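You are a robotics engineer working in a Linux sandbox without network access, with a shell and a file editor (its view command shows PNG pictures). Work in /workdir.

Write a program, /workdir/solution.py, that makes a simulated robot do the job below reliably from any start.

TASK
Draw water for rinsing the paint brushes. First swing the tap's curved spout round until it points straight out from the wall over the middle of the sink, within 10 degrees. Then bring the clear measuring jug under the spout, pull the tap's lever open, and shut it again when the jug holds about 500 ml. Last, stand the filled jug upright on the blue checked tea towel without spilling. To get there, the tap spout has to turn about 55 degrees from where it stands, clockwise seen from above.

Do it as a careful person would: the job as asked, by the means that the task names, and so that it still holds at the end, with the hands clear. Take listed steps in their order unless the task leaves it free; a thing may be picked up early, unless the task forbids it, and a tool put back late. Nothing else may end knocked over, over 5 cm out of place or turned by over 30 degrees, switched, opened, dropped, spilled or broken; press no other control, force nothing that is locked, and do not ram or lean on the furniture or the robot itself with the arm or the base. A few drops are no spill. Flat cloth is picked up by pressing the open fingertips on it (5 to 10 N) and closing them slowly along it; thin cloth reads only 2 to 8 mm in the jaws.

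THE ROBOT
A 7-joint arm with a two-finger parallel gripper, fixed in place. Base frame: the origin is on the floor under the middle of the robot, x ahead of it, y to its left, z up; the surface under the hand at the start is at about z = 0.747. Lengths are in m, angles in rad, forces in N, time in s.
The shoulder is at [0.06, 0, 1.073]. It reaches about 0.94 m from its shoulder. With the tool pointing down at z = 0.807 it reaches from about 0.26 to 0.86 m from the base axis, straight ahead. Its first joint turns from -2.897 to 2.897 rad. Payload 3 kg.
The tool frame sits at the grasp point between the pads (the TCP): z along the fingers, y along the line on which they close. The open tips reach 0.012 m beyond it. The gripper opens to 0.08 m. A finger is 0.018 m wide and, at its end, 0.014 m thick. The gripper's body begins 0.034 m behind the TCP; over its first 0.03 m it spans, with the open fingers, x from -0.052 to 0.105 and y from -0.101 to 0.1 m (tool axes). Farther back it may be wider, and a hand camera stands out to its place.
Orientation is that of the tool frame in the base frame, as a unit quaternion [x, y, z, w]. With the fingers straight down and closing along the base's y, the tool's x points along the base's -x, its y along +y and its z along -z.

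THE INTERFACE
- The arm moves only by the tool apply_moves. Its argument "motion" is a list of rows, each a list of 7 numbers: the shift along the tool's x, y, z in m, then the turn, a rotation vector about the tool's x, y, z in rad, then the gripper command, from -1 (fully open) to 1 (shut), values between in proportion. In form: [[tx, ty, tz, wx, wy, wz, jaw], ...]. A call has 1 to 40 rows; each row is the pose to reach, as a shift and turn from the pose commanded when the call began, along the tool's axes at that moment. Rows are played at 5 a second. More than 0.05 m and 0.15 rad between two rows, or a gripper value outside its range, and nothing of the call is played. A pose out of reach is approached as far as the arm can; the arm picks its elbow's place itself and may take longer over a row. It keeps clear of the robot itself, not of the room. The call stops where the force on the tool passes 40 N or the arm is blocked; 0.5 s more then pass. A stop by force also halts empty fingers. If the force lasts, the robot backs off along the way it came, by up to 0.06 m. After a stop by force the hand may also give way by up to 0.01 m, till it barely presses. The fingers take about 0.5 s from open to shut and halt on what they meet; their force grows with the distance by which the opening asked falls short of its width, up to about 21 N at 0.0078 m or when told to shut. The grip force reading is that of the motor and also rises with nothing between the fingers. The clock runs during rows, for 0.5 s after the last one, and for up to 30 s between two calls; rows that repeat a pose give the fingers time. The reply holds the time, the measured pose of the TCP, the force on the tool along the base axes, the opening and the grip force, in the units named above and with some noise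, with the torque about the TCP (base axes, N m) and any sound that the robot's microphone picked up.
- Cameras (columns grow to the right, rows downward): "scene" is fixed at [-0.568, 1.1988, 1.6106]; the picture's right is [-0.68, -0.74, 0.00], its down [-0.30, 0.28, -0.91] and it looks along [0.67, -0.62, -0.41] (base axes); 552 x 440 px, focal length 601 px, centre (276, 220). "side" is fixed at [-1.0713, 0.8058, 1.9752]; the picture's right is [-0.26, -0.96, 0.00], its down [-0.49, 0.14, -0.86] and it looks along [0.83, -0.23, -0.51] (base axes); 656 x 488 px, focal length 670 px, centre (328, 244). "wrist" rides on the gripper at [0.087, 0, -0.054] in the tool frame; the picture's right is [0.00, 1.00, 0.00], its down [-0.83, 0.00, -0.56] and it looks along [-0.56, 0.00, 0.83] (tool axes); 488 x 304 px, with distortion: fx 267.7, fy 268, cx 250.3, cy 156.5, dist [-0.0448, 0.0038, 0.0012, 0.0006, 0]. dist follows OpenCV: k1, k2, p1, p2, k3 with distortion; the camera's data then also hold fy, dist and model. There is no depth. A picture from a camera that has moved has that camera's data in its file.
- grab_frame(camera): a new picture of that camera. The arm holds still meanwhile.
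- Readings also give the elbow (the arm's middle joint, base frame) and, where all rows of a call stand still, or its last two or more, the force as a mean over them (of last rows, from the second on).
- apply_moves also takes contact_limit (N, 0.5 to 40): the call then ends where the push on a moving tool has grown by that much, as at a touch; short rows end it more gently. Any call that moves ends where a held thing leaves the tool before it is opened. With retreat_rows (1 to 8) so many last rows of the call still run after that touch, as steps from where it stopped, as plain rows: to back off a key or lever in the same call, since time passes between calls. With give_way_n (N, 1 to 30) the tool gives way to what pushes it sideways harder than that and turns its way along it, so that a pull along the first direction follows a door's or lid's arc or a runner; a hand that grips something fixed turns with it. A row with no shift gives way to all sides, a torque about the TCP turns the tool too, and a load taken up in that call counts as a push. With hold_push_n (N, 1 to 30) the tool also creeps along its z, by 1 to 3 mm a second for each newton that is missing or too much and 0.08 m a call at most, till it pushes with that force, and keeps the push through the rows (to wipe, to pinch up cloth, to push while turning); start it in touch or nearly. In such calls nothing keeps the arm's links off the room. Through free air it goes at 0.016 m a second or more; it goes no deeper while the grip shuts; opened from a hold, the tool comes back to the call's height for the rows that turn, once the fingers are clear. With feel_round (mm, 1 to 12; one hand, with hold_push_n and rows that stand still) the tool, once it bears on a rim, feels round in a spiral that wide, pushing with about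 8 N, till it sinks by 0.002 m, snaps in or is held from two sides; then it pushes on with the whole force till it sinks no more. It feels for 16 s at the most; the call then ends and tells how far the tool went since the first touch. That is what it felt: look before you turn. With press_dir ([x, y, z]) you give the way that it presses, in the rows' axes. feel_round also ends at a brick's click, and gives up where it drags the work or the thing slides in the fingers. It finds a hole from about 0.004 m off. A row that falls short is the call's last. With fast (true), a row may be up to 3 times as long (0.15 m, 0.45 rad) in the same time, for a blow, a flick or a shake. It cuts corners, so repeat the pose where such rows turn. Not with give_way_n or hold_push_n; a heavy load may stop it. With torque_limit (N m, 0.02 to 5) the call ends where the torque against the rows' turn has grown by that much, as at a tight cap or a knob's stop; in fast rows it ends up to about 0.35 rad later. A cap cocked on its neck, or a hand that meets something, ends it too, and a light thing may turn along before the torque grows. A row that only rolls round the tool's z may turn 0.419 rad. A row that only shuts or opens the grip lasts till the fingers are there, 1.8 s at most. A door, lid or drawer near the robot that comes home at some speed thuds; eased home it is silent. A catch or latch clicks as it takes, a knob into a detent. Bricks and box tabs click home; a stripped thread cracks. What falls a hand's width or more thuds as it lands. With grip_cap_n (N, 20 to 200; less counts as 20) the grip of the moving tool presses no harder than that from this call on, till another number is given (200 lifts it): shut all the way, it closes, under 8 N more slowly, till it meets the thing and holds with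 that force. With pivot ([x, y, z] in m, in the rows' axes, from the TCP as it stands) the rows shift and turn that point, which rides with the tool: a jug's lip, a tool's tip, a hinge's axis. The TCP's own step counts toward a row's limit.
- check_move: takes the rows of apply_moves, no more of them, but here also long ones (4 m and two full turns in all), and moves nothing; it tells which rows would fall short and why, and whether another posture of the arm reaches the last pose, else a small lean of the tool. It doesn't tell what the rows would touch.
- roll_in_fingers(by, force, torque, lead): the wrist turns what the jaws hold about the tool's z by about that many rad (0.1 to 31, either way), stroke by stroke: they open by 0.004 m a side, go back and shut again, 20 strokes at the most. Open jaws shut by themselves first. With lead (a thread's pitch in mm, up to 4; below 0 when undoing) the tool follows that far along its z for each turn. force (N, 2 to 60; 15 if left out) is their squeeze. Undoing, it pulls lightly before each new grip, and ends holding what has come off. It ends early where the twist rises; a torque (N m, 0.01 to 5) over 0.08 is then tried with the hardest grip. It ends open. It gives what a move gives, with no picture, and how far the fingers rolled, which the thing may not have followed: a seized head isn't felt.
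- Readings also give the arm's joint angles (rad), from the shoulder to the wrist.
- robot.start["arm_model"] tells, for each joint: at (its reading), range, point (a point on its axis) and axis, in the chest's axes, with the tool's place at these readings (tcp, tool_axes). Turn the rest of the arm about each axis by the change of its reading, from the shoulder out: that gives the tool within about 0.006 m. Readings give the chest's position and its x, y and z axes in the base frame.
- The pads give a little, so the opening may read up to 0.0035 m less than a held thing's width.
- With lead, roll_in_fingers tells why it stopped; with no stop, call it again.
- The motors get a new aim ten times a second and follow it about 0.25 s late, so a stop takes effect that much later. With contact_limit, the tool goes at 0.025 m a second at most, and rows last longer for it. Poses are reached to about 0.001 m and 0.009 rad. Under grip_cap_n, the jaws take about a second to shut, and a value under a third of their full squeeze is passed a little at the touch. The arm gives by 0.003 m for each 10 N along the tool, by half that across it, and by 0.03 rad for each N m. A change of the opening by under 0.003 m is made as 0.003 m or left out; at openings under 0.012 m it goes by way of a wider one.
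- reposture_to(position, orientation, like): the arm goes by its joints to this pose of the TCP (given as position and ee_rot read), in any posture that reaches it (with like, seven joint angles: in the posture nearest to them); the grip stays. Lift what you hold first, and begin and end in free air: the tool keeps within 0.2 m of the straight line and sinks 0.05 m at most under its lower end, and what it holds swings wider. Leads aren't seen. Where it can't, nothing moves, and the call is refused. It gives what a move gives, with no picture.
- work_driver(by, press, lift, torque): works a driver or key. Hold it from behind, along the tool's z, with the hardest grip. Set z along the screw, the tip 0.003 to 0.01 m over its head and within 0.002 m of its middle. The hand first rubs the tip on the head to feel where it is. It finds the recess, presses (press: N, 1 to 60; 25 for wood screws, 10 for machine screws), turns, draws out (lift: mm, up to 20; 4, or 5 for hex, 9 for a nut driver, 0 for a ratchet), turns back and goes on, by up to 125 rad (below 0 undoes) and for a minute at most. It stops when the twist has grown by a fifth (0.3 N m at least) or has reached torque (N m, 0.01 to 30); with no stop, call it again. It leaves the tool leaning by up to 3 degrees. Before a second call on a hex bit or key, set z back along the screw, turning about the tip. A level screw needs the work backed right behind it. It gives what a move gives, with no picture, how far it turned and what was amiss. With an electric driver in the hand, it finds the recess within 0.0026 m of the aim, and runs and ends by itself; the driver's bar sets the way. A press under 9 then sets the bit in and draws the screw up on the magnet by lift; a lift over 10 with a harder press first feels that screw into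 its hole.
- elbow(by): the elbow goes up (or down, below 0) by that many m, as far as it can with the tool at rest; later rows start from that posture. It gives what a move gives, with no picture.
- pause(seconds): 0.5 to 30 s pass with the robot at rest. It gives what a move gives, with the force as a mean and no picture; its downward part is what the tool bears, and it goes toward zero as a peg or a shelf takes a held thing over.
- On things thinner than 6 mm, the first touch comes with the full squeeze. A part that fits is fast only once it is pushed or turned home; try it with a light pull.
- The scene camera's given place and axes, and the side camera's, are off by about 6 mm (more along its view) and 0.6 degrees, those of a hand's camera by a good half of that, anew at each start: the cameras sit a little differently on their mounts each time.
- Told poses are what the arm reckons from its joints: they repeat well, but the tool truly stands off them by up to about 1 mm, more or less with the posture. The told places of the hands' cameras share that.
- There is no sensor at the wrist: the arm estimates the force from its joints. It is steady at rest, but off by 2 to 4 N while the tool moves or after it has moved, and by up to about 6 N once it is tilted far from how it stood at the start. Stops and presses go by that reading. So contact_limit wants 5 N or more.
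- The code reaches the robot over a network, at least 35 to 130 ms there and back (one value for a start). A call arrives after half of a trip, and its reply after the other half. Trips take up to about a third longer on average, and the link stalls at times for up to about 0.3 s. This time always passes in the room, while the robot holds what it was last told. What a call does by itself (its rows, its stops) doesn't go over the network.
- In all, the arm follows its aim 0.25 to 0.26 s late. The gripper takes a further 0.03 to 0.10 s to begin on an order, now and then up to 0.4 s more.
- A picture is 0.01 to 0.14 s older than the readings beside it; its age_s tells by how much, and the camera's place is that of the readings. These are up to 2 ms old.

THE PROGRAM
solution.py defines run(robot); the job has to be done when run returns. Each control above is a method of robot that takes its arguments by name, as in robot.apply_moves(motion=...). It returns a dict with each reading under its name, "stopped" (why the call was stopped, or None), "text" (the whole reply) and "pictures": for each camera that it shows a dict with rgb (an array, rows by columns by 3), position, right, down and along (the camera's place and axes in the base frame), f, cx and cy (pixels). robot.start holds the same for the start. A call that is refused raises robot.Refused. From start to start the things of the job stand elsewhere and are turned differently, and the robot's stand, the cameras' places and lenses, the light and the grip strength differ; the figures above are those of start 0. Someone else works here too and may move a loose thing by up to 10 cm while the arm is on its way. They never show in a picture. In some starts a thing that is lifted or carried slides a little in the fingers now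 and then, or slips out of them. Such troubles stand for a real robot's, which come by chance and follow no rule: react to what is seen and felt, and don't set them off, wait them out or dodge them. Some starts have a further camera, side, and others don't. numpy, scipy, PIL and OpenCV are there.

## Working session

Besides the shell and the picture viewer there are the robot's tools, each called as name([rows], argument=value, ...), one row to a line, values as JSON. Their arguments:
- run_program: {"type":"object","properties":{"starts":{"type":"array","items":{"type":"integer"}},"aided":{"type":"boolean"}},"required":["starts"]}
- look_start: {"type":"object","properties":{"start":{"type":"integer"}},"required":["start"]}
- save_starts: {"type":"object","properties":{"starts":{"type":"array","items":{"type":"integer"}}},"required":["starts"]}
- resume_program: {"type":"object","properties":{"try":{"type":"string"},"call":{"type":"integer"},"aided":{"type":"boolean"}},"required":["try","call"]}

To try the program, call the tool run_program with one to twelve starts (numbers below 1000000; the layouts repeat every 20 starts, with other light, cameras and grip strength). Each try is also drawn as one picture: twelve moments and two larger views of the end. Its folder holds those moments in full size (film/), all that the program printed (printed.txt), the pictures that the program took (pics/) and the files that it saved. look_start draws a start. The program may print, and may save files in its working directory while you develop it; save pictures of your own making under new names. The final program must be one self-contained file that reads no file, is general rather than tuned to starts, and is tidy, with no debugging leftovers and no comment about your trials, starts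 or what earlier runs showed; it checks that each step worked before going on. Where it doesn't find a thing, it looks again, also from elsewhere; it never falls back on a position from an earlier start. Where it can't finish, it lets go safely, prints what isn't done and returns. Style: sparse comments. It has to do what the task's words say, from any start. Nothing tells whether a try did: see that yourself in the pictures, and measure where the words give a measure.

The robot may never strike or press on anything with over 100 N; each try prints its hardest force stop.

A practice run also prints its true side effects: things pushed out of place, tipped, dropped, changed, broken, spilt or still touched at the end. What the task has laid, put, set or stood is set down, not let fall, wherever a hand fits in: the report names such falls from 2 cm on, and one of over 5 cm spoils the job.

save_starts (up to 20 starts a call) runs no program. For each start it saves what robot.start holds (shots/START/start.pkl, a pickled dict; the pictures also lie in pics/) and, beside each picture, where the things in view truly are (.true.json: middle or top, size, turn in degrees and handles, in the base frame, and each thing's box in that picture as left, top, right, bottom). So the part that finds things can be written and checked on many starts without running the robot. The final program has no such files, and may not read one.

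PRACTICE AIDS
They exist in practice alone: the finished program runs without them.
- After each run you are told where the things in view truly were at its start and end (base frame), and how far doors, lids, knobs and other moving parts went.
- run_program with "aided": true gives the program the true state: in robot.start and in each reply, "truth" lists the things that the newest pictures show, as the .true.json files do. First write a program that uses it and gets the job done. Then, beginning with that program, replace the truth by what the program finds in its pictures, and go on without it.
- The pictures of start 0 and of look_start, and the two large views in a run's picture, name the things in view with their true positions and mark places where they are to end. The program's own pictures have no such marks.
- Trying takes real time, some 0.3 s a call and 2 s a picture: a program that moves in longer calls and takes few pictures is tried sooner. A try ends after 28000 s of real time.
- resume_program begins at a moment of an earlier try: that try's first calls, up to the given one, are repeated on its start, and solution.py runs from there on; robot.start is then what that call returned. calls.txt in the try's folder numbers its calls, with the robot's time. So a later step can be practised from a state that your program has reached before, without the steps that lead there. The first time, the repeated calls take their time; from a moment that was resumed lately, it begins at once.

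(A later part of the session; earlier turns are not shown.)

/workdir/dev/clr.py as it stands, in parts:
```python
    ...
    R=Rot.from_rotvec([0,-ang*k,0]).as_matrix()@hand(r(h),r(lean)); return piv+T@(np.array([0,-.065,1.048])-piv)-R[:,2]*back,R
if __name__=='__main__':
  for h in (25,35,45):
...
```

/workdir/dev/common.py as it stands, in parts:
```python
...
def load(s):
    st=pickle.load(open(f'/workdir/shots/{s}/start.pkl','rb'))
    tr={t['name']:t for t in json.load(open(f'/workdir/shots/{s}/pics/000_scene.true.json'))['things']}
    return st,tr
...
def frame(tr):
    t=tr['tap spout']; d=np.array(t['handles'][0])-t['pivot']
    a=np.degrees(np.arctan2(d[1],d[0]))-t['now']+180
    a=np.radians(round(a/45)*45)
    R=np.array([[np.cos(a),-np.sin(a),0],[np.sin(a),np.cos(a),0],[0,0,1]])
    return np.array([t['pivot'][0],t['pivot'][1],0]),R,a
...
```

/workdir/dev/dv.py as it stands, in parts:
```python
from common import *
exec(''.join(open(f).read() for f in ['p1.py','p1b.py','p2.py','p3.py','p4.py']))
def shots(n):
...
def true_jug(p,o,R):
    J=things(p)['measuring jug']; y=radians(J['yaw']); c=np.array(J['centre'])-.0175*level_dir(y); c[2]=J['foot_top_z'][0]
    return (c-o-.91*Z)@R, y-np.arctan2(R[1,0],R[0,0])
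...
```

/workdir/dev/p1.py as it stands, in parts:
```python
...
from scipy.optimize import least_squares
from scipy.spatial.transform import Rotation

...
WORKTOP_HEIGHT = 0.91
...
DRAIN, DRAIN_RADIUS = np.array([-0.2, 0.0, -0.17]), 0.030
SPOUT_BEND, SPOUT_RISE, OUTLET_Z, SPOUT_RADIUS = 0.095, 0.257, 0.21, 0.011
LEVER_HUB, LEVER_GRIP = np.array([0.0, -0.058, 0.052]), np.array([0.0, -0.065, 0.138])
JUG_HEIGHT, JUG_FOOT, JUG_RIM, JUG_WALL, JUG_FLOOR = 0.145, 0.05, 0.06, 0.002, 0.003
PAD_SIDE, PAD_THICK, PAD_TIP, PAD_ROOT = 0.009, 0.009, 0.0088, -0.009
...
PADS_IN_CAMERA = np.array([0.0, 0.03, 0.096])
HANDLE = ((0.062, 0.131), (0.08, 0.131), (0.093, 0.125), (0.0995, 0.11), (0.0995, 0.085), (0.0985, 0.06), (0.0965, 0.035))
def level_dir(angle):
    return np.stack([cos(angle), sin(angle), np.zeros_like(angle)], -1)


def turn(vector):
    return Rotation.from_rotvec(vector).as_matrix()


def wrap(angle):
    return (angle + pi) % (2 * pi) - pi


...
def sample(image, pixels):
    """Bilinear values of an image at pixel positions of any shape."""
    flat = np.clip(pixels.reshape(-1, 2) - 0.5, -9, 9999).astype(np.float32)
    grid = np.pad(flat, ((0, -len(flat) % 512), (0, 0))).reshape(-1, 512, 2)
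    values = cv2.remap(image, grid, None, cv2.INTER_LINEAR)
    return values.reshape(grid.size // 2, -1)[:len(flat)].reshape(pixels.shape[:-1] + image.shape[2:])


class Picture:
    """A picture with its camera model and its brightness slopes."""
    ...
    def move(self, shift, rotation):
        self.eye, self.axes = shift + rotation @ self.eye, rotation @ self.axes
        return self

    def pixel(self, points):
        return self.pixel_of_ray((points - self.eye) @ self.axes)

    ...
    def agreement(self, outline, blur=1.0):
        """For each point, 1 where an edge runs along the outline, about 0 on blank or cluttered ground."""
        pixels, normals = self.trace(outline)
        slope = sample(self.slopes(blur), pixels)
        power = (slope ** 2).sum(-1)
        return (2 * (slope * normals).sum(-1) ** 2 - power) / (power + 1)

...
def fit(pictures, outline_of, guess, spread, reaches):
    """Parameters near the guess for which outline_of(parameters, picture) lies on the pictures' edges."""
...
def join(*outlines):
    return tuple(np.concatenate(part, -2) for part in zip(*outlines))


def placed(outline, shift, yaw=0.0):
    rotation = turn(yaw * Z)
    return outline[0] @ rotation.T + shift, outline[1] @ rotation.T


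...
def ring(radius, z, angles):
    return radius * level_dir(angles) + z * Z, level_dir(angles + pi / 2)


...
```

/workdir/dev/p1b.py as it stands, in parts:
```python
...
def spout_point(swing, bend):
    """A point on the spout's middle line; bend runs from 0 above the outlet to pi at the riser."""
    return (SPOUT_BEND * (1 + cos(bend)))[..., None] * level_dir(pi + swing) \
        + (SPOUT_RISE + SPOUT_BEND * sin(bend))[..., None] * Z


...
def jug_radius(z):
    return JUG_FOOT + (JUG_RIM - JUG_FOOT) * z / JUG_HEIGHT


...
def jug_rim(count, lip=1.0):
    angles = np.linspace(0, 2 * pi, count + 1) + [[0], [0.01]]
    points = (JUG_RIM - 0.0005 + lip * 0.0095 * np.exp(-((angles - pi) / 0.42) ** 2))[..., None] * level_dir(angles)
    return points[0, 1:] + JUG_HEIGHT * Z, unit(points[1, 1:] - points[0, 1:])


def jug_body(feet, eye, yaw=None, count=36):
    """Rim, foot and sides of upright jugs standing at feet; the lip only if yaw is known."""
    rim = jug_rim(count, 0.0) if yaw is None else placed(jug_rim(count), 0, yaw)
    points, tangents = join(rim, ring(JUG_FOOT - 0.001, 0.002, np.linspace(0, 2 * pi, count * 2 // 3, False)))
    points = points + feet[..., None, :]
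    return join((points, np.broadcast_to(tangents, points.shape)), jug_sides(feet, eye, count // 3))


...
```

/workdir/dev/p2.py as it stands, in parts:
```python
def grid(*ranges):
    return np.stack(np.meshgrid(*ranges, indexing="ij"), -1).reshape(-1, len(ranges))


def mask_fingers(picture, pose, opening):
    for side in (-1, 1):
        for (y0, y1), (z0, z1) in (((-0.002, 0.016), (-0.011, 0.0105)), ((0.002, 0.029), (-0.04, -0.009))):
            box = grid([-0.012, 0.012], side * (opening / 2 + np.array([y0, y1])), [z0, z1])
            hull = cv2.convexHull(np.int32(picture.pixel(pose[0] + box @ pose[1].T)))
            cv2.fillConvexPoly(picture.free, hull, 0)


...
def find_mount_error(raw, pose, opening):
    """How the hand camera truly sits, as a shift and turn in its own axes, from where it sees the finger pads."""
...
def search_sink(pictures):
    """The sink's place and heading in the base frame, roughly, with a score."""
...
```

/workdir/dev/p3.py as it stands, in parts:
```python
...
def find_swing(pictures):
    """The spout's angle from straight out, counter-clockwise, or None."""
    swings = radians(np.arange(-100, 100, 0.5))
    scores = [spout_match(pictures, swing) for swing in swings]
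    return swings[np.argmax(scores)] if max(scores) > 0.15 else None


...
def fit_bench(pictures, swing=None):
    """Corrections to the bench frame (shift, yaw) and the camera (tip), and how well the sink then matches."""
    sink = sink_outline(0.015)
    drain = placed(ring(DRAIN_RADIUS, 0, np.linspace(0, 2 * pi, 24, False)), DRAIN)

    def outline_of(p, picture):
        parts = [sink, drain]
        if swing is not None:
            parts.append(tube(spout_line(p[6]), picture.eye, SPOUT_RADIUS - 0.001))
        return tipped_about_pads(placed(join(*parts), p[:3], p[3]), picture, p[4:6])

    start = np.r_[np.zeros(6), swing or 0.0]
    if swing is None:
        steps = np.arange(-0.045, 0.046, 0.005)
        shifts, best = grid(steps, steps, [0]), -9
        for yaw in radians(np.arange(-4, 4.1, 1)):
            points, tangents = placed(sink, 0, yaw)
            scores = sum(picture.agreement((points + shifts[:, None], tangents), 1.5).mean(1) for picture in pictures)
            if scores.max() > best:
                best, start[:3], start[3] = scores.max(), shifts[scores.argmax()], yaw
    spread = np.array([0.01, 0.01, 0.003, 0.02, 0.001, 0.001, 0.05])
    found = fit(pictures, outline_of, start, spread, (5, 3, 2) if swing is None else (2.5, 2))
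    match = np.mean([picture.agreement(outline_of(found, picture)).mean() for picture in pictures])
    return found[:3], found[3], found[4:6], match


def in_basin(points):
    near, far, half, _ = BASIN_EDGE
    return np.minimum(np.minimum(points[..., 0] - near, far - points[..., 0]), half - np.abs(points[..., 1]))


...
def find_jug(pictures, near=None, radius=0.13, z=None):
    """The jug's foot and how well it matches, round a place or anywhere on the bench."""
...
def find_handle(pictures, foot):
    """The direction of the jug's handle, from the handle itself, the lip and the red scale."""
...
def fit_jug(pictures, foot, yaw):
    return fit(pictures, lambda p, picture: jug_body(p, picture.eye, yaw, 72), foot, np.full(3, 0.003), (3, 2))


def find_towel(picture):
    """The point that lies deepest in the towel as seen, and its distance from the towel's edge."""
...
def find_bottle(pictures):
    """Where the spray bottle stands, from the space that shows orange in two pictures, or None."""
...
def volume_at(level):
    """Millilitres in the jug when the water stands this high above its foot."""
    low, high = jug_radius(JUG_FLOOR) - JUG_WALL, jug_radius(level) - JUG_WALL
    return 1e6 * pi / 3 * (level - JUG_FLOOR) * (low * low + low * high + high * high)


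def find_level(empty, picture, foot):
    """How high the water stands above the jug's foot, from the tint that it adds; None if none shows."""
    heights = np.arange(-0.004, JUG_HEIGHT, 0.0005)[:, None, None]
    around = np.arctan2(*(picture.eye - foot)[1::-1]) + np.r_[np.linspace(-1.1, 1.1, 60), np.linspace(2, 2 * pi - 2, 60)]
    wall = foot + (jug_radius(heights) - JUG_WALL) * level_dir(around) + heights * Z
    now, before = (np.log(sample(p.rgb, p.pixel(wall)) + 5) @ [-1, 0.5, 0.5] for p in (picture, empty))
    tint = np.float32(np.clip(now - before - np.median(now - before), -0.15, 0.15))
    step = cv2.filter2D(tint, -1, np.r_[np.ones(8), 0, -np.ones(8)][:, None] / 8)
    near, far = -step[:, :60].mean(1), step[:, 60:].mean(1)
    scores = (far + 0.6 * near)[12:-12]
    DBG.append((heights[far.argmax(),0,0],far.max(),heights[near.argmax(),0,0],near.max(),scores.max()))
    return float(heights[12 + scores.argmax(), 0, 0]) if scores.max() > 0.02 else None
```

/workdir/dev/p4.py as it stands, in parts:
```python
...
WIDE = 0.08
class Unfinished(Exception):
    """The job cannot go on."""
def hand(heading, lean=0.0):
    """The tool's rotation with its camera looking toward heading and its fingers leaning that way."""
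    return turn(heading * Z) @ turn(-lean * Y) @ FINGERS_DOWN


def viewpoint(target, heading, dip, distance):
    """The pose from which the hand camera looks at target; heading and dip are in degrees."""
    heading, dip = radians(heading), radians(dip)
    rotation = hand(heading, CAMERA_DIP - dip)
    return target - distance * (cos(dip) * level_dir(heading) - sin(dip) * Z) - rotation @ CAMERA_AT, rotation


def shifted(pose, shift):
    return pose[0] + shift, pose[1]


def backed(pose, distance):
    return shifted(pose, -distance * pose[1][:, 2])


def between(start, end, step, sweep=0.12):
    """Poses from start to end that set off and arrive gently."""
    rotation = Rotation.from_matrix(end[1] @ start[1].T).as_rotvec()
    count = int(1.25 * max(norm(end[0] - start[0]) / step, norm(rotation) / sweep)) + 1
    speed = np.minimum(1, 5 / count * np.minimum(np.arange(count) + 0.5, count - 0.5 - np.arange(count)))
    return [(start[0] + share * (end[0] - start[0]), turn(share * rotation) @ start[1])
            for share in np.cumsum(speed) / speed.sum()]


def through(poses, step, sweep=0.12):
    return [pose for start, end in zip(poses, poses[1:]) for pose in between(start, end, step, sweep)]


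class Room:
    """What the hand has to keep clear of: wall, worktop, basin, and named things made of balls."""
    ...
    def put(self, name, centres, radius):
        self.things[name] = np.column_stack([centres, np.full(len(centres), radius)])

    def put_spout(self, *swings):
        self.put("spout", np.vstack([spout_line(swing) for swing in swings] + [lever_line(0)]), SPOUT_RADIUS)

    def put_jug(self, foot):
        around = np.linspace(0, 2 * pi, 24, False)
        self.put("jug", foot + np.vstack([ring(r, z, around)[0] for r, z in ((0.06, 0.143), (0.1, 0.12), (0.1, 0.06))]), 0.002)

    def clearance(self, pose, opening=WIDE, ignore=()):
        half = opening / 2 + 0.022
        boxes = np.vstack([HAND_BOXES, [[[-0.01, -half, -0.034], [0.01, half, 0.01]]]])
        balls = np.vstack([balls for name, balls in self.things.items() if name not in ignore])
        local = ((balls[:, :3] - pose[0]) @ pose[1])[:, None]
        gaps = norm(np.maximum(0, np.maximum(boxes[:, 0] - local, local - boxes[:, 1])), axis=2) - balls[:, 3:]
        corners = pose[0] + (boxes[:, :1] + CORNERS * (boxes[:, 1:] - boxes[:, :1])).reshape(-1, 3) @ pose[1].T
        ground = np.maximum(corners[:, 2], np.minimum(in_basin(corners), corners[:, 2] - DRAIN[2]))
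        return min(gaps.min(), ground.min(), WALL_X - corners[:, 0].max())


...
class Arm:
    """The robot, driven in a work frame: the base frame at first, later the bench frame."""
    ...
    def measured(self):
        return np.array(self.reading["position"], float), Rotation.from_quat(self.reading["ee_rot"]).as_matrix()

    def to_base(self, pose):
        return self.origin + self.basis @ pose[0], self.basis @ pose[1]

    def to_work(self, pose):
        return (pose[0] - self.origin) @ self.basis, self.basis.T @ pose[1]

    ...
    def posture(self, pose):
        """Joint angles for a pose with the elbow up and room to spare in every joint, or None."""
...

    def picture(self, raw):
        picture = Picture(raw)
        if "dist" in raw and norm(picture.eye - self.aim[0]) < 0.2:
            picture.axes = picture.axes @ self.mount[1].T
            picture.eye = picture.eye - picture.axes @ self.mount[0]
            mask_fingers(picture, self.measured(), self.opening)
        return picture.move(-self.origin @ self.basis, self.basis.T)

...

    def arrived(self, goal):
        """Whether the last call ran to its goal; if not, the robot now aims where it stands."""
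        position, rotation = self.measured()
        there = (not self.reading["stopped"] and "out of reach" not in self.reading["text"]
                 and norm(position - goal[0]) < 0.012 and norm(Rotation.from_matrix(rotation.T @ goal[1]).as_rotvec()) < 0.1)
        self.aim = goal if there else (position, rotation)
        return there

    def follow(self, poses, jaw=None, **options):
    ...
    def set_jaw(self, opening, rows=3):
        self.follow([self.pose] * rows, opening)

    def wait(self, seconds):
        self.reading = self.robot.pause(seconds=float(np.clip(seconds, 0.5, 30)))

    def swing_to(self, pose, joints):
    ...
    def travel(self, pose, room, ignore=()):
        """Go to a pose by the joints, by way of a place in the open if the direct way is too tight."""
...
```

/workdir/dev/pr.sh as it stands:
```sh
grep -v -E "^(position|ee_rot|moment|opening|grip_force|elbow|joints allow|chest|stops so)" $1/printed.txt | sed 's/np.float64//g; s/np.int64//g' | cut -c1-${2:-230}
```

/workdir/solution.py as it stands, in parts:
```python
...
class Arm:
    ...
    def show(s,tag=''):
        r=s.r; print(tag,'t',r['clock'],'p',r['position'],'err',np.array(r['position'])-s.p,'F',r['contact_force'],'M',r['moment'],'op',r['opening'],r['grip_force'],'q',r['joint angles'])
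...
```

```bash
cd /workdir/dev; python3 - <<'EOF'
import re
s=open('p3.py').read()
i=s.index('def find_level')
s=s[:i]+'''def find_level(empty, picture, foot):
    """How high the water stands above the jug's foot, from the tint that it adds; None if none shows."""
    heights = np.arange(0, JUG_HEIGHT, 0.0005)
    around = np.arctan2(*(picture.eye - foot)[1::-1]) + np.r_[np.linspace(-1.1, 1.1, 60), np.linspace(2, 2 * pi - 2, 60)]
    wall = foot + (jug_radius(heights) - JUG_WALL)[:, None, None] * level_dir(around) + heights[:, None, None] * Z
    now, before = (np.log(sample(p.rgb, p.pixel(wall)) + 5) @ [-1, 0.5, 0.5] for p in (picture, empty))
    tint = np.float32(np.clip(now - before - np.median(now - before), -0.15, 0.15))
    step = cv2.filter2D(tint, -1, np.r_[np.ones(8), 0, -np.ones(8)][:, None] / 8)
    near, far = -step[:, :60].mean(1), step[:, 60:].mean(1)
    if far.max() < 0.016:
        return None
    far_edge = heights[far.argmax()]
    near_edge = heights[np.argmax(near - (np.abs(heights - far_edge + 0.003) > 0.007))]
    return (far_edge + near_edge) / 2


def find_held_jug(picture, pose, yaw, pinch):
    """The jug's true pose, near the expected one, as it may have slid and swung about the pinch; and its match."""
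    skeleton = join(placed(jug_rim(48), 0, yaw), ring(JUG_FOOT - 0.001, 0.002, np.linspace(0, 2 * pi, 32, False)))
    eye, pinch = (picture.eye - pose[0]) @ pose[1], (pinch - pose[0]) @ pose[1]

    def pose_of(p):
        rotation = turn(p[..., 3:])
        return pose[0] + (pinch - rotation @ pinch + p[..., :3]) @ pose[1].T, pose[1] @ rotation

    def outline_of(p, _):
        foot, rotation = pose_of(p)
        points, tangents = jug_body(np.zeros(3), (picture.eye - foot) @ rotation, yaw, 72)
        return foot + points @ rotation.T, tangents @ rotation.T

    options = grid([0], np.arange(-0.009, 0.01, 0.003), np.arange(-0.024, 0.009, 0.002),
                   radians(np.arange(-20, 21, 2.0)), radians(np.arange(-12, 13, 2.0)), [0])
    scores = []
    for part in np.array_split(options, 12):
        feet, rotations = pose_of(part)
        points, tangents = (np.einsum("kij,nj->kni", rotations, vectors) for vectors in skeleton)
        scores.append(picture.agreement((points + feet[:, None], tangents), 1.6).mean(1))
    spread = np.array([0.002, 0.004, 0.004, 0.05, 0.05, 0.02])
    fits = [fit([picture], outline_of, guess, spread, (5, 3, 2)) for guess in (np.zeros(6), options[np.concatenate(scores).argmax()])]
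    matches = [picture.agreement(outline_of(p, picture)).mean() for p in fits]
    return pose_of(fits[np.argmax(matches)]), max(matches)
'''
s=s.replace('''    eye, pinch = (picture.eye - pose[0]) @ pose[1], (pinch - pose[0]) @ pose[1]
''','''    pinch = (pinch - pose[0]) @ pose[1]
''')
s=s.replace("return found[:3], found[3], found[4:6], match","return found[:3], found[3], turn([*found[4:6], 0]), match")
open('p3.py','w').write(s)

s=open('p4.py').read()
a=s.index('    def picture(self, raw):'); b=s.index('    def arrived(')
s=s[:a]+'''    def shoot(self, camera="wrist"):
        raw = self.robot.grab_frame(camera=camera)["pictures"][camera]
        return raw, self.measured() if camera == "wrist" else None, self.opening

    def develop(self, shot):
        """A shot as a picture in the work frame, with what is known by now of the hand camera's mount."""
        raw, pose, opening = shot
        picture = Picture(raw)
        if pose is not None:
            picture.axes = picture.axes @ self.mount[1].T
            picture.eye = picture.eye - picture.axes @ self.mount[0]
            mask_fingers(picture, pose, opening)
        return picture.move(-self.origin @ self.basis, self.basis.T)

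    def look(self, camera="wrist"):
        return self.develop(self.shoot(camera))

    def correct(self, shift, yaw, tip=np.eye(3)):
        self.origin, self.basis = self.origin + self.basis @ shift, self.basis @ turn(yaw * Z)
        self.mount = tip @ (self.mount[0] - PADS_IN_CAMERA) + PADS_IN_CAMERA, tip @ self.mount[1]

'''+s[b:]
a=s.index('    def put_jug('); b=s.index('    def clearance(')
s=s[:a]+'''    def put_jug(self, foot, yaw):
        self.put("jug", foot + np.vstack([ring(jug_radius(z), z, np.linspace(0, 2 * pi, 30))[0] for z in (0.143, 0.1, 0.05)]), 0.002)
        self.put("handle", foot + np.array([r * level_dir(yaw) + (z - 0.005) * Z for r, z in HANDLE]), 0.01)

'''+s[b:]
s=s.replace('''def between(start''','''def compose(frame, pose):
    return frame[0] + frame[1] @ pose[0], frame[1] @ pose[1]


def inverse(pose):
    return -pose[0] @ pose[1], pose[1].T


def upright(foot, bearing):
    return np.array(foot, float), turn(bearing * Z)


def spout_grip(swing):
    return spout_point(swing, np.array(radians(50))), hand(0.8 * swing, radians(40))


def lever_grip(tilt):
    pulled = turn(-tilt * Y)
    return LEVER_HUB + pulled @ (LEVER_GRIP - LEVER_HUB), pulled @ hand(radians(35), radians(53))


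def lever_push(tilt):
    """The pose in which the shut fingertips touch the front of the lever."""
    rotation = lever_grip(0)[1]
    rod = lever_grip(tilt)[0] - LEVER_RADIUS * level_dir(radians(35))
    return rod - rotation @ [-PAD_SIDE, 0, PAD_TIP], rotation


def rim_grip(side, lean):
    """The pose that pinches the jug's wall, in a frame at its foot whose x points to the pinch."""
    z = JUG_HEIGHT - min(0.027, 0.034 * cos(lean) - 0.03 * sin(lean) - 0.003)
    taper = turn((JUG_RIM - JUG_FOOT) / JUG_HEIGHT * Y)
    return (jug_radius(z) - JUG_WALL / 2) * X + z * Z, taper @ hand(side * pi / 2, lean)


def between(start''')
s=s.replace('''        return self.origin + self.basis @ pose[0], self.basis @ pose[1]''','''        return compose((self.origin, self.basis), pose)''')
s=s.replace('''        return (pose[0] - self.origin) @ self.basis, self.basis.T @ pose[1]''','''        return compose(inverse((self.origin, self.basis)), pose)''')
open('p4.py','w').write(s)
s=open('p1.py').read()
s=s.replace("LEVER_HUB, LEVER_GRIP = np.array([0.0, -0.058, 0.052]), np.array([0.0, -0.065, 0.138])","LEVER_HUB, LEVER_GRIP, LEVER_RADIUS = np.array([0.0, -0.058, 0.052]), np.array([0.0, -0.065, 0.138]), 0.005")
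open('p1.py','w').write(s)
EOF
cat > p5.py <<'EOF'


# ---------------------------------------------------------------- the job

WANTED_ML = 500
LIFT, HOVER = 0.035, 0.065
JUG_MATCH = 0.36
# Views as target, heading, dip and distance.
TAP_VIEWS = [((-0.2, 0, 0), 0, 62, 0.54), ((-0.1, -0.03, 0.16), -35, 36, 0.46), ((-0.1, -0.05, 0.16), 25, 36, 0.46)]
SPOUT_VIEWS = [((-0.1, 0, 0.16), 0, 36, 0.46), ((-0.1, 0, 0.16), -30, 36, 0.46)]
SURVEY_VIEWS = [((-0.22, 0.38, 0.04), 45, 55, 0.46), ((-0.22, 0.42, 0.04), 10, 66, 0.44), ((-0.24, 0, -0.08), 0, 62, 0.5),
                ((-0.3, 0.65, 0.04), 50, 50, 0.5), ((-0.25, -0.45, 0.04), -40, 55, 0.5)]
BESIDE_TAP = np.array([-0.17, -0.17, 0.12]), hand(radians(40), radians(50))


class Job:
    def __init__(self, robot):
        self.arm, self.room = Arm(robot), Room()
        self.swing = None
        self.foot, self.yaw, self.sightings = None, 0.0, []
        self.towel = None
        self.hold = None  # while the jug is held: the hand's pose in the frame of rim_grip
        self.handle = 0.0  # and the handle's direction in that frame
        self.lever = 0.0

    def go_and_shoot(self, target, heading, dip, distance):
        """A shot of a place, from the nearest viewpoint that the arm can take."""
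        for farther, steeper, rounder in VIEW_CHANGES:
            pose = viewpoint(np.array(target), heading + rounder, dip + steeper, distance * farther)
            if self.room.clearance(pose) > 0.02 and self.arm.travel(pose, self.room):
                return self.arm.shoot()
        raise Unfinished("the arm cannot get to a place to look from")

    def view(self, *view):
        return self.arm.develop(self.go_and_shoot(*view))

    # The sink and the spout

    def find_bench(self):
        arm = self.arm
        self.room.put_spout(*radians(np.arange(-90, 91, 15)))
        for bearing in (None, 0.0, 0.7, -0.7, 1.4):
            arm.origin, arm.basis = np.zeros(3), np.eye(3)
            if bearing is not None:
                pose = 0.45 * level_dir(bearing) + (WORKTOP_HEIGHT + 0.45) * Z, hand(bearing)
                arm.swing_to(pose, arm.posture(pose))
            shot = arm.shoot()
            arm.mount = find_mount_error(*shot) or arm.mount
            score, origin, yaw = search_sink([arm.develop(shot), arm.look("scene")])
            arm.correct(origin, yaw)
            if score > 0.35 and self.measure_tap():
                return
        raise Unfinished("the sink and its tap were not found")

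    def measure_tap(self):
        arm = self.arm
        shots = [self.go_and_shoot(*view) for view in TAP_VIEWS]
        *correction, match = fit_bench([arm.develop(shot) for shot in shots])
        if match < 0.35:
            return False
        arm.correct(*correction)
        pictures = [arm.develop(shot) for shot in shots]
        self.swing = find_swing(pictures[1:])
        if self.swing is None:
            return False
        arm.correct(*fit_bench(pictures, self.swing)[:3])
        self.room.put_spout(self.swing)
        return True

    def swing_spout(self):
        arm = self.arm
        for _ in range(4):
            if abs(self.swing) < radians(3):
                return
            arc = [spout_grip(swing) for swing in np.linspace(self.swing, 0, int(abs(self.swing) / 0.06) + 3)]
            if not arm.travel(backed(arc[0], 0.07), self.room):
                break
            if arm.move(arc[0], step=0.02, contact_limit=9):
                arm.set_jaw(0)
                if arm.opening > SPOUT_RADIUS:
                    arm.follow(arc)
            arm.set_jaw(WIDE)
            arm.move(backed(arm.pose, 0.08))
            self.room.put_spout(*np.linspace(self.swing, 0, 5))
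            self.see_spout()
        if abs(self.swing) > radians(7):
            raise Unfinished("the spout could not be swung")

    def see_spout(self):
        for view in SPOUT_VIEWS + TAP_VIEWS[1:]:
            self.swing = find_swing([self.view(*view)])
            if self.swing is not None:
                return self.room.put_spout(self.swing)
        raise Unfinished("the spout was lost from sight")

    @property
    def filling_place(self):
        return DRAIN + spout_point(self.swing, np.zeros(())) * Y

    # Finding the loose things

    def see_jug(self, picture, near=None, radius=0.13):
        foot, match = find_jug([picture], near, radius)
        if match < JUG_MATCH:
            return False
        if self.foot is None or norm(foot - self.foot) > 0.015:
            self.sightings = []
        self.sightings.append(picture)
        self.yaw = find_handle(self.sightings[-4:], foot)
        self.foot = fit_jug([picture], foot, self.yaw)
        self.room.put_jug(self.foot, self.yaw)
        return True

    def see_towel(self, picture):
        place, depth = find_towel(picture)
        if depth > JUG_FOOT + 0.04:
            self.towel = place
        return depth > JUG_FOOT + 0.04

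    def survey(self):
        pictures, found = [], False
        for view in SURVEY_VIEWS:
            pictures.append(self.view(*view))
            found = self.see_jug(pictures[-1]) or found
            self.see_towel(pictures[-1])
            bottle = find_bottle(pictures[-2:])
            if bottle is not None:
                self.room.put("bottle", bottle + np.linspace(0.03, 0.23, 8)[:, None] * Z, 0.06)
            if found and self.towel is not None and len(pictures) > 1:
                return
        raise Unfinished("the towel was not found" if found else "the jug was not found standing")

    def locate_jug(self):
        """Look closely where the jug was last, and all round if it is not there."""
        for _ in range(3):
            if self.foot is not None:
                heading = np.degrees(np.arctan2(*(self.foot - self.arm.shoulder)[1::-1]))
                if self.see_jug(self.view(self.foot + 0.07 * Z, heading, 55, 0.3), self.foot):
                    return
            self.survey()
        raise Unfinished("the jug was not found standing")

    # Carrying the jug

    def route(self, foot, bearing, goal):
        """Poses of the jug from where it stands to just above the goal: low, and round the spout and the basin's edge."""
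        def way_out(place, other):
            side = np.sign(other[1])
            return [upright(place + 0.02 * Z, pi), upright([-0.225, 0.03 * side, DRAIN[2] + 0.06], pi),
                    upright([-0.255, 0.09 * side, LIFT], pi), upright([-0.26, 0.25 * side, LIFT], pi)]

        starts_low, ends_low = in_basin(foot) > 0, in_basin(goal) > 0
        stops = [upright(foot + (0.02 if starts_low else LIFT) * Z, bearing)]
        if not starts_low and foot[0] > -0.13:
            stops.append(upright([-0.13, foot[1], LIFT], bearing))
        if ends_low:
            return stops + way_out(goal, foot)[:1 if starts_low else 4][::-1]
        facing = np.arctan2(*(self.arm.shoulder - goal)[1::-1])
        return stops + way_out(foot, goal)[1:4 * starts_low] + [upright(goal + LIFT * Z, facing)]

    def plan_grip(self, goal):
        """The easiest pinch, well away from handle and lip, with which the jug can go the whole way."""
        facing = pi if in_basin(self.foot) > 0 else np.arctan2(*(self.arm.shoulder - self.foot)[1::-1])
        options = grid(radians(np.arange(-100, 101, 5)), [1, -1], radians([0, 10, 20, 28]))
        askew = np.abs(np.abs(wrap(facing + options[:, 0] - self.yaw)) - pi / 2)
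        costs = np.abs(options[:, 0]) + 0.7 * askew + 6 * options[:, 2] + 0.15 * options[:, 1] * np.sign(goal[1] + 0.01)
        for need in (0.012, 0.005):
            for k in np.argsort(costs):
                bearing, hold = facing + options[k, 0], rim_grip(*options[k, 1:])
                pinch = compose(upright(self.foot, bearing), hold)
                if askew[k] > radians(48) or self.room.clearance(pinch, 0.05, ["jug"]) < need:
                    continue
                stops = [compose(stop, hold) for stop in self.route(self.foot, bearing, goal)]
                if (all(self.arm.posture(pose) is not None for pose in [pinch, shifted(pinch, HOVER * Z)] + stops)
                        and all(self.room.clearance(pose, 0.005, ["jug", "handle"]) > need for pose in through(stops, 0.04))):
                    return bearing, hold
        raise Unfinished("the jug stands where the hand cannot take it")

    def take_jug(self, goal):
        """Pinch the jug's wall; returns the pinch's bearing, or None if it has to be looked for again."""
        arm = self.arm
        bearing, hold = self.plan_grip(goal)
        planned = self.foot
        if not arm.travel(compose(upright(planned + HOVER * Z, bearing), hold), self.room):
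            return None
        if (not self.see_jug(arm.look(), planned) or norm(self.foot - planned) > 0.015
                or abs(abs(wrap(bearing - self.yaw)) - pi / 2) > radians(58)):
            return None
        planned = self.foot
        pinch = compose(upright(planned, bearing), hold)
        arm.move(shifted(pinch, (HOVER - 0.01) * Z), jaw=0.05)
        if arm.move(pinch, step=0.02, contact_limit=7) and self.see_jug(arm.look(), planned, 0.03) \
                and norm(self.foot - planned) < 0.012:
            arm.set_jaw(0, 5)
            if self.holding:
                self.hold, self.handle = hold, self.yaw - bearing
                return bearing
        self.let_go()
        return None

    @property
    def holding(self):
        return 0.0015 < self.arm.opening < 0.012

    def check_hold(self):
        """See how the jug hangs in the fingers now."""
        hand_pose = self.arm.pose
        expected = compose(hand_pose, inverse(self.hold))
        self.foot = expected[0]
        if not self.holding:
            return False
        picture = self.arm.look()
        pose, match = find_held_jug(picture, expected, self.handle, hand_pose[0])
        if match > JUG_MATCH:
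            self.hold = compose(inverse(pose), hand_pose)
        self.see_towel(picture)
        return True

    def carry(self, stop, step=0.025):
        return self.arm.move(compose(stop, self.hold), step=step, sweep=0.08) and self.check_hold()

    def set_down(self, stop, z):
        """Lower the jug, upright, until it bears on the surface at height z."""
        arm = self.arm
        arm.move(compose(stop, self.hold), step=0.015)
        for limit in (5, 7, 10):
            landed = not arm.move(compose(shifted(stop, (z - 0.02 - stop[0][2]) * Z), self.hold), step=0.004, contact_limit=limit)
            self.foot = compose(arm.pose, inverse(self.hold))[0]
            if not landed or not self.holding or self.foot[2] < z + 0.004:
                return

    def let_go(self):
        arm = self.arm
        arm.set_jaw(0.045, 4)
        self.hold = None
        arm.move(shifted(arm.pose, (HOVER - 0.01) * Z), step=0.02)
        arm.set_jaw(WIDE, 1)

    def bring_jug(self, goal, tolerance):
        """Stand the jug on the place that goal() names; looks after every attempt."""
        for _ in range(8):
            self.locate_jug()
            if norm((self.foot - goal())[:2]) < tolerance:
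                return
            bearing = self.take_jug(goal())
            if bearing is None:
                continue
            start, done = self.foot, 0
            while done < len(stops := self.route(start, bearing, goal())) and self.carry(stops[done]):
                done += 1
            if done == len(stops):
                self.set_down(stops[-1], goal()[2])
            else:
                self.put_down_here()
            self.sightings = []
            self.let_go()
        raise Unfinished("the jug could not be brought to its place")

    def put_down_here(self):
        if self.holding:
            foot, rotation = compose(self.arm.pose, inverse(self.hold))
            self.set_down((foot, rotation), DRAIN[2] if in_basin(foot) > JUG_FOOT else 0.0)

    # The water

    def open_lever(self, *tilts):
        arm = self.arm
        arm.move(BESIDE_TAP, backed(lever_grip(0), 0.05), jaw=0.04)
        if arm.move(lever_grip(0), step=0.02, contact_limit=9):
            arm.set_jaw(0)
            if arm.opening > LEVER_RADIUS:
                self.lever = max(tilts)
                if arm.follow([lever_grip(tilt) for tilt in tilts]):
                    self.lever = tilts[-1]
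        arm.set_jaw(0.04, 2)
        arm.move(backed(arm.pose, 0.04))

    def shut_lever(self, when=0.0):
        """Push the lever home with the fingertips, setting off from just before it at the given time."""
        arm = self.arm
        arm.move(BESIDE_TAP, lever_push(self.lever + 0.15), jaw=0)
        if when - arm.clock > 0.35:
            arm.wait(when - arm.clock)
        for limit in (9, 13):
            arm.move(lever_push(-0.1), step=0.003, contact_limit=limit)
            if (arm.pose[0] - lever_push(0)[0])[0] > -0.005:
                break
        self.lever = 0.0
        arm.move(shifted(arm.pose, -0.04 * X))

    def read_volume(self, empty):
        level = find_level(empty, self.arm.look(), self.foot)
        return None if level is None else volume_at(level)

    def fill(self):
        arm = self.arm
        watch = viewpoint(self.filling_place + 0.07 * Z, 45, 34, 0.25)
        arm.travel(watch, self.room)
        empty = arm.look()
        self.see_jug(empty, self.foot, 0.02)
        self.open_lever(*radians([3, 8, 14, 20, 26, 28, 26, 20, 15, 12, 12]))
        arm.move(BESIDE_TAP, watch, jaw=WIDE)
        began, times, volumes, due = arm.clock, [], [], np.inf
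        while arm.clock < min(due - 6, began + (120 if volumes else 8)):
            now, volume = arm.clock, self.read_volume(empty)
            if volume is not None:
                times.append(now)
                volumes.append(volume)
            if len(times) > 2:
                rate, offset = theilslopes(volumes, times, method="joint")[:2]
                due = (WANTED_ML - offset) / max(rate, 0.1) - 1.3
                print("flow", round(now, 1), volume, round(rate, 1), round(due, 1))
            arm.wait(0.5)
        self.shut_lever(due if volumes else 0.0)
        arm.move(BESIDE_TAP, watch, jaw=WIDE)
        for _ in range(2):
            arm.wait(3)
            print("volume", self.read_volume(empty))


VIEW_CHANGES = [(farther, steeper, rounder) for farther in (1, 1.2, 1.45, 0.85)
                for steeper in (0, -10, 10) for rounder in (0, -20, 20)]


def run(robot):
    job = Job(robot)
    steps = [("finding the tap", job.find_bench), ("swinging the spout", job.swing_spout),
             ("bringing the jug under the spout", lambda: job.bring_jug(lambda: job.filling_place, 0.015)),
             ("drawing the water", job.fill),
             ("standing the jug on the towel", lambda: job.bring_jug(lambda: job.towel, 0.035))]
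    for done, (_, step) in enumerate(steps):
        try:
            step()
        except Unfinished as trouble:
            print(f"Stopped: {trouble}. Not done: {', '.join(name for name, _ in steps[done:])}.")
            return
    print("Done.")
EOF
sed -i 's/^from scipy.spatial.transform import Rotation/from scipy.spatial.transform import Rotation\nfrom scipy.stats import theilslopes/' p1.py
cat > rec.py <<'EOF'


import pickle, sys, traceback
_run, _Job = run, Job
class Job(_Job):
    def __init__(s, robot):
        super().__init__(robot); robot.job = s
class Recorder:
    def __init__(s, robot):
        s.r, s.start, s.Refused, s.shots, s.last, s.job, s.n = robot, robot.start, robot.Refused, [], robot.start, None, 0
        s.frame = None; s.truth(robot.start)
    def where(s):
        return '/'.join(f.name for f in traceback.extract_stack() if hasattr(_Job, f.name) and f.name != '__init__')
    def truth(s, r):
        T = r.get('truth'); T = T['things'] if isinstance(T, dict) else T
        if not T: return ''
        T = {t['name']: t for t in T}
        if s.frame is None and 'tap spout' in T:
            t = T['tap spout']; d = np.array(t['handles'][0]) - t['pivot']
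            a = radians(round((np.degrees(np.arctan2(d[1], d[0])) - t['now'] + 180) / 45) * 45)
            s.frame = np.array([*t['pivot'][:2], .91]), turn(a * Z), a
        o, R, a = s.frame; out = ''
        if 'measuring jug' in T:
            J = T['measuring jug']; y = radians(J['yaw']); c = np.array(J['centre']) - .0175 * level_dir(y); c[2] = J['foot_top_z'][0]
            out += ' JUG %s yaw %.0f tilt %s' % (((c - o) @ R * 1e3).round().astype(int), np.degrees(wrap(y - a)), J['tilt'])
        for k in ('tap spout', 'tap lever'):
            if k in T: out += ' %s %s' % (k[4:], T[k].get('now'))
        if 'tea towel' in T: out += ' towel %s' % ((np.array(T['tea towel']['centre']) - o) @ R * 1e3)[:2].round().astype(int)
        return out
    def __getattr__(s, name):
        def call(**k):
            s.n += 1
            try: r = getattr(s.r, name)(**k)
            except s.Refused as e:
                print('#%d REFUSED' % s.n, name, e); raise
            j = s.job; A = j.arm
            if name == 'grab_frame':
                p = dict(r['pictures'][k['camera']]); p.update(tag='%d %s' % (len(s.shots), s.where().split('/')[-2 if s.where().endswith('shoot') else -1]), truth=r.get('truth'), clock=s.last['clock'], tcp=s.last['position'], rot=s.last['ee_rot'], opening=s.last['opening'], origin=A.origin, basis=A.basis, mount=A.mount, foot=j.foot, hold=j.hold, handle=j.handle, where=s.where())
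                s.shots.append(p); print('#%d   pic %d %s%s' % (s.n, len(s.shots) - 1, s.where(), s.truth(r)))
            else:
                s.last = r
                print('#%d %.1f %s %s p%s F%s op%.1f%s%s' % (s.n, r['clock'], s.where().split('/')[-1], name[:5], ((np.array(r['position']) - A.origin) @ A.basis * 1e3).round().astype(int), (np.array(r['contact_force']) @ A.basis).round().astype(int), r['opening'] * 1e3,
                      ' STOP ' + str(r['stopped'])[:110] if r['stopped'] else '', ''.join(' TXT ' + l[:120] for l in r['text'].split('\n') if 'reach' in l or 'sound' in l.lower() or 'heard' in l)))
            return r
        return call
def _logged(name, show):
    f = globals()[name]
    def g(*a, **k):
        r = f(*a, **k); print('      =', name, show(r)); return r
    globals()[name] = g
_mm = lambda v: None if v is None else (np.asarray(v) * 1e3).round(1)
_logged('find_jug', lambda r: (_mm(r[0]), round(float(r[1]), 2)))
_logged('fit_jug', _mm); _logged('find_bottle', _mm); _logged('find_level', _mm)
_logged('find_handle', lambda r: round(np.degrees(wrap(r))))
_logged('find_swing', lambda r: r if r is None else round(np.degrees(r), 1))
_logged('find_towel', lambda r: (_mm(r[0]), round(float(r[1]), 3)))
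_logged('search_sink', lambda r: r[0])
_logged('find_mount_error', lambda r: r and _mm(r[0]))
_logged('fit_bench', lambda r: (_mm(r[0]), round(np.degrees(r[1]), 2), np.degrees(Rotation.from_matrix(r[2]).as_rotvec()).round(2), round(r[3], 2)))
_logged('find_held_jug', lambda r: (_mm(r[0][0]), 'tilt', np.degrees(r[0][1][:2, 2]).round(1), round(r[1], 2)))
def run(robot):
    np.set_printoptions(suppress=True, legacy='1.25'); rec = Recorder(robot)
    try: _run(rec)
    finally:
        if rec.frame: print('FRAME ERR', _mm((rec.job.arm.origin - rec.frame[0]) @ rec.frame[1]), round(np.degrees(Rotation.from_matrix(rec.job.arm.basis.T @ rec.frame[1]).as_rotvec()[2]), 2))
        pickle.dump(rec.shots, open('shots.pkl', 'wb'))
EOF
cat > mk.sh <<'EOF'
cd /workdir/dev; cat p1.py p1b.py p2.py p3.py p4.py p5.py $1 > ../solution.py; python3 -c "import ast;ast.parse(open('../solution.py').read())"
EOF
sed -i "s/'p3.py','p4.py'\]/'p3.py','p4.py','p5.py']/" dv.py
cat > t8.py <<'EOF'
from dv import *
import time
class Rb:
    Refused=Exception
for s in range(20):
    st,tr=load(s); o,R,a=frame(tr); rb=Rb(); rb.start=st; J=Job(rb); A=J.arm; A.correct(o+.91*Z,a)
    J.room.put_spout(*radians(np.arange(-90, 91, 15)))
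    ok=lambda p:(A.posture(p) is not None, round(J.room.clearance(p),3))
    out=[('tv',i,ok(viewpoint(np.array(v[0]),*v[1:]))) for i,v in enumerate(TAP_VIEWS)]
    J.room.put_spout(radians(55)); out.append(('sp',0,ok(backed(spout_grip(radians(55)),.07))))
    q=[A.posture(spout_grip(radians(x))) for x in (55,30,0)]
    J.swing=0.; J.room.put_spout(0.)
    out+=[('sv',i,ok(viewpoint(np.array(v[0]),*v[1:]))) for i,v in enumerate(SPOUT_VIEWS+SURVEY_VIEWS)]
    watch=viewpoint(J.filling_place + 0.07 * Z, 45, 34, 0.25)
    out+=[('w',i,ok(p)) for i,p in enumerate([watch,BESIDE_TAP,backed(lever_grip(0),.05)])]
    ql=[A.posture(p) for p in (watch,BESIDE_TAP,lever_grip(0),lever_grip(.5),lever_push(-.1))]
    print(s,[x for x in out if not x[2][0] or x[2][1]<.025],'q6',[None if x is None else round(x[5],2) for x in q+ql])
    J.foot,J.yaw=true_jug({'truth':list(tr.values())},o,R); J.room.put_jug(J.foot,J.yaw)
    J.room.put("bottle", np.array([-.07,.62,0]) + np.linspace(0.03, 0.23, 8)[:, None] * Z, 0.06)
    t0=time.time()
    try:
        b,h=J.plan_grip(J.filling_place); print('   ',J.foot.round(3),'bearing',round(np.degrees(b)%360),'off',round(np.degrees(wrap(b-J.yaw))),'depth',round(.145-h[0][2],3),'side',np.sign(h[1][0,1]),round(time.time()-t0,1),end=' ')
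        J.yaw+=pi-b; J.foot=J.filling_place; J.room.put_jug(J.foot,J.yaw)
        b,h=J.plan_grip(np.array([-.35,.548,.004])); print('| bearing',round(np.degrees(b)%360),'depth',round(.145-h[0][2],3),'side',np.sign(h[1][0,1]))
    except Unfinished as e: print('   ',J.foot,e)
EOF
python3 t8.py | sed 's/np.float64//g'
```

```text
0 [('w', 2, (True, (0.016)))] q6 [(1.24), (0.84), (0.53), (0.57), (0.92), (0.71), (0.82), (0.72)]
    [-0.087  0.342  0.   ] bearing 202 off 128 depth 0.027 side 1.0 0.0 | bearing 180 depth 0.027 side 1.0
1 [('w', 2, (True, (0.016)))] q6 [(1.24), (0.84), (0.53), (0.57), (0.92), (0.71), (0.82), (0.72)]
    [-0.352  0.38   0.   ] bearing 217 off 123 depth 0.027 side 1.0 0.0 | bearing 180 depth 0.027 side 1.0
2 [('w', 2, (True, (0.016)))] q6 [(1.24), (0.84), (0.53), (0.57), (0.92), (0.71), (0.82), (0.72)]
    [-0.105  0.353  0.   ] bearing 204 off 56 depth 0.027 side 1.0 0.0 | bearing 180 depth 0.027 side 1.0
3 [('w', 2, (True, (0.016)))] q6 [(1.16), (0.78), (0.52), (0.52), (0.84), (0.64), (0.76), (0.65)]
    [-0.371  0.341  0.   ] bearing 219 off -124 depth 0.027 side 1.0 0.0 | bearing 180 depth 0.027 side 1.0
4 [('w', 2, (True, (0.016)))] q6 [(1.33), (0.9), (0.55), (0.63), (0.99), (0.79), (0.87), (0.8)]
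    [-0.121  0.352  0.   ] bearing 200 off 107 depth 0.027 side 1.0 0.0 | bearing 180 depth 0.027 side 1.0
5 [('w', 2, (True, (0.016)))] q6 [(1.24), (0.84), (0.53), (0.57), (0.92), (0.71), (0.82), (0.72)]
    [-0.083  0.366  0.   ] bearing 239 off -135 depth 0.027 side 1.0 0.0 | bearing 180 depth 0.027 side 1.0
6 [('w', 2, (True, (0.016)))] q6 [(1.33), (0.9), (0.55), (0.63), (0.99), (0.79), (0.87), (0.8)]
    [-0.305  0.367  0.   ] bearing 208 off -45 depth 0.027 side 1.0 0.0 | bearing 180 depth 0.027 side 1.0
7 [('w', 2, (True, (0.016)))] q6 [(1.35), (0.96), (0.58), (0.66), (1.07), (0.83), (0.98), (0.85)]
    [-0.268  0.365  0.   ] bearing 206 off 99 depth 0.027 side 1.0 0.0 | bearing 180 depth 0.027 side 1.0
8 [('sv', 3, (False, (0.271))), ('w', 2, (True, (0.016)))] q6 [(1.22), (0.8), (0.54), (0.55), (0.84), (0.68), (0.72), (0.68)]
    [-0.036  0.365  0.   ] bearing 179 off -124 depth 0.013 side 1.0 1.2 | bearing 180 depth 0.027 side 1.0
9 [('w', 2, (True, (0.016)))] q6 [(1.35), (0.96), (0.58), (0.66), (1.07), (0.83), (0.98), (0.85)]
    [-0.131  0.356  0.   ] bearing 199 off 94 depth 0.027 side 1.0 0.0 | bearing 180 depth 0.027 side 1.0
10 [('w', 2, (True, (0.016)))] q6 [(1.16), (0.78), (0.52), (0.52), (0.84), (0.64), (0.76), (0.65)]
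    [-0.0081  0.3818  0.    ] the jug stands where the hand cannot take it
11 [('sv', 3, (False, (0.271))), ('w', 2, (True, (0.016)))] q6 [(1.22), (0.8), (0.54), (0.55), (0.84), (0.68), (0.72), (0.68)]
    [-0.114  0.439  0.   ] bearing 211 off -96 depth 0.027 side 1.0 0.0 | bearing 180 depth 0.027 side 1.0
12 [('w', 2, (True, (0.016)))] q6 [(1.36), (0.91), (0.56), (0.64), (0.98), (0.8), (0.83), (0.81)]
    [-0.135  0.424  0.   ] bearing 220 off 43 depth 0.027 side 1.0 0.0 | bearing 180 depth 0.027 side 1.0
13 [('w', 2, (True, (0.016)))] q6 [(1.24), (0.84), (0.53), (0.57), (0.92), (0.71), (0.82), (0.72)]
    [-0.044  0.358  0.   ] bearing 202 off 126 depth 0.027 side 1.0 0.0 | bearing 180 depth 0.027 side 1.0
14 [('w', 2, (True, (0.016)))] q6 [(1.27), (0.9), (0.54), (0.61), (1.0), (0.76), (0.92), (0.77)]
    [-0.24   0.364  0.   ] bearing 209 off 57 depth 0.027 side 1.0 0.0 | bearing 180 depth 0.027 side 1.0
15 [('w', 2, (True, (0.016)))] q6 [(1.16), (0.78), (0.52), (0.52), (0.84), (0.64), (0.76), (0.65)]
    [-0.094  0.378  0.   ] bearing 178 off -45 depth 0.027 side 1.0 0.0 | bearing 180 depth 0.027 side 1.0
16 [('sp', 0, (False, (0.049))), ('w', 2, (True, (0.016)))] q6 [(1.43), (0.93), (0.57), (0.66), (0.99), (0.83), (0.82), (0.84)]
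    [-0.109  0.418  0.   ] bearing 193 off 133 depth 0.027 side 1.0 0.0 | bearing 180 depth 0.027 side 1.0
17 [('w', 2, (True, (0.016)))] q6 [(1.2), (0.83), (0.52), (0.55), (0.93), (0.69), (0.87), (0.7)]
    [-0.02   0.435  0.   ] bearing 189 off -44 depth 0.027 side 1.0 0.0 | bearing 180 depth 0.027 side 1.0
18 [('w', 2, (True, (0.016)))] q6 [(1.24), (0.84), (0.53), (0.57), (0.92), (0.71), (0.82), (0.72)]
    [-0.124  0.458  0.   ] bearing 211 off -66 depth 0.027 side 1.0 0.0 | bearing 180 depth 0.027 side 1.0
19 [('w', 2, (True, (0.016)))] q6 [(1.24), (0.84), (0.53), (0.57), (0.92), (0.71), (0.82), (0.72)]
    [-0.042  0.345  0.   ] bearing 201 off 120 depth 0.027 side 1.0 0.0 | bearing 180 depth 0.027 side 1.0
```

```bash
cd /workdir/dev; cat > t9.py <<'EOF'
from dv import *
class Rb:
    Refused=Exception
def setup(s):
    st,tr=load(s); o,R,a=frame(tr); rb=Rb(); rb.start=st; J=Job(rb); A=J.arm; A.correct(o+.91*Z,a)
    J.swing=0.; J.room.put_spout(0.)
    J.foot,J.yaw=true_jug({'truth':list(tr.values())},o,R); J.room.put_jug(J.foot,J.yaw)
    J.room.put("bottle", np.array([-.07,.62,0]) + np.linspace(0.03, 0.23, 8)[:, None] * Z, 0.06)
    return J,A
if __name__=='__main__':
    J,A=setup(16); print(A.shoulder,A.low,A.high); print(A.posture(spout_grip(radians(55))), A.posture(backed(spout_grip(radians(55)),.04)))
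    J,A=setup(10); print(A.shoulder,J.foot,np.degrees(J.yaw))
    facing=np.arctan2(*(A.shoulder-J.foot)[1::-1])
    for side in (1,-1):
      for lean in (0,10,20,28,35,45):
        row=''
        for d in range(-100,101,5):
            b=facing+radians(d); p=compose(upright(J.foot,b),rim_grip(side,radians(lean)))
            c='.' if A.posture(p) is None else 'h' if A.posture(shifted(p,HOVER*Z)) is None else 'c' if J.room.clearance(p,.05,['jug'])<.005 else 'O'
            row+=c if abs(abs(wrap(b-J.yaw))-pi/2)<radians(48) else {'.':' ','h':'-','c':'-','O':'o'}[c]
        print(side,'%2d'%lean,row)
EOF
python3 t9.py
```

```text
[-0.8357  0.1074  0.1631] [-2.8623 -1.7279 -2.8623  0.1047 -2.8623 -0.576  -3.6477] [2.8623 1.7279 2.8623 3.0369 2.8623 3.1241 2.0769]
[ 0.3292  0.7099  0.      0.7602  0.6569  1.4299 -1.2378] None
[-0.7855  0.0078  0.163 ] [-0.0081  0.3818  0.    ] -204.0
1  0 ..                 ...................   
1 10 ..                 ...hhhhhhhh........   
1 20 ..                 ..hhhcOOOOOOOOOOhhh   
1 28 ..                 ..hhcccOOOOOOOOOOOO---
1 35 ..                 ..hhcccOOOOOOOOOOOO---
1 45 ..                 ...hcccOOOOOOOOOOOOo--
-1  0 ..                 ...................   
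-1 10 ..         --------...................   
-1 20 .. -------------o--h..................   
-1 28 hhoooo----------oo-h..................   
-1 35 cc-ooo----------oo-h..................   
-1 45 cc--oooo------oooo-...................   
```

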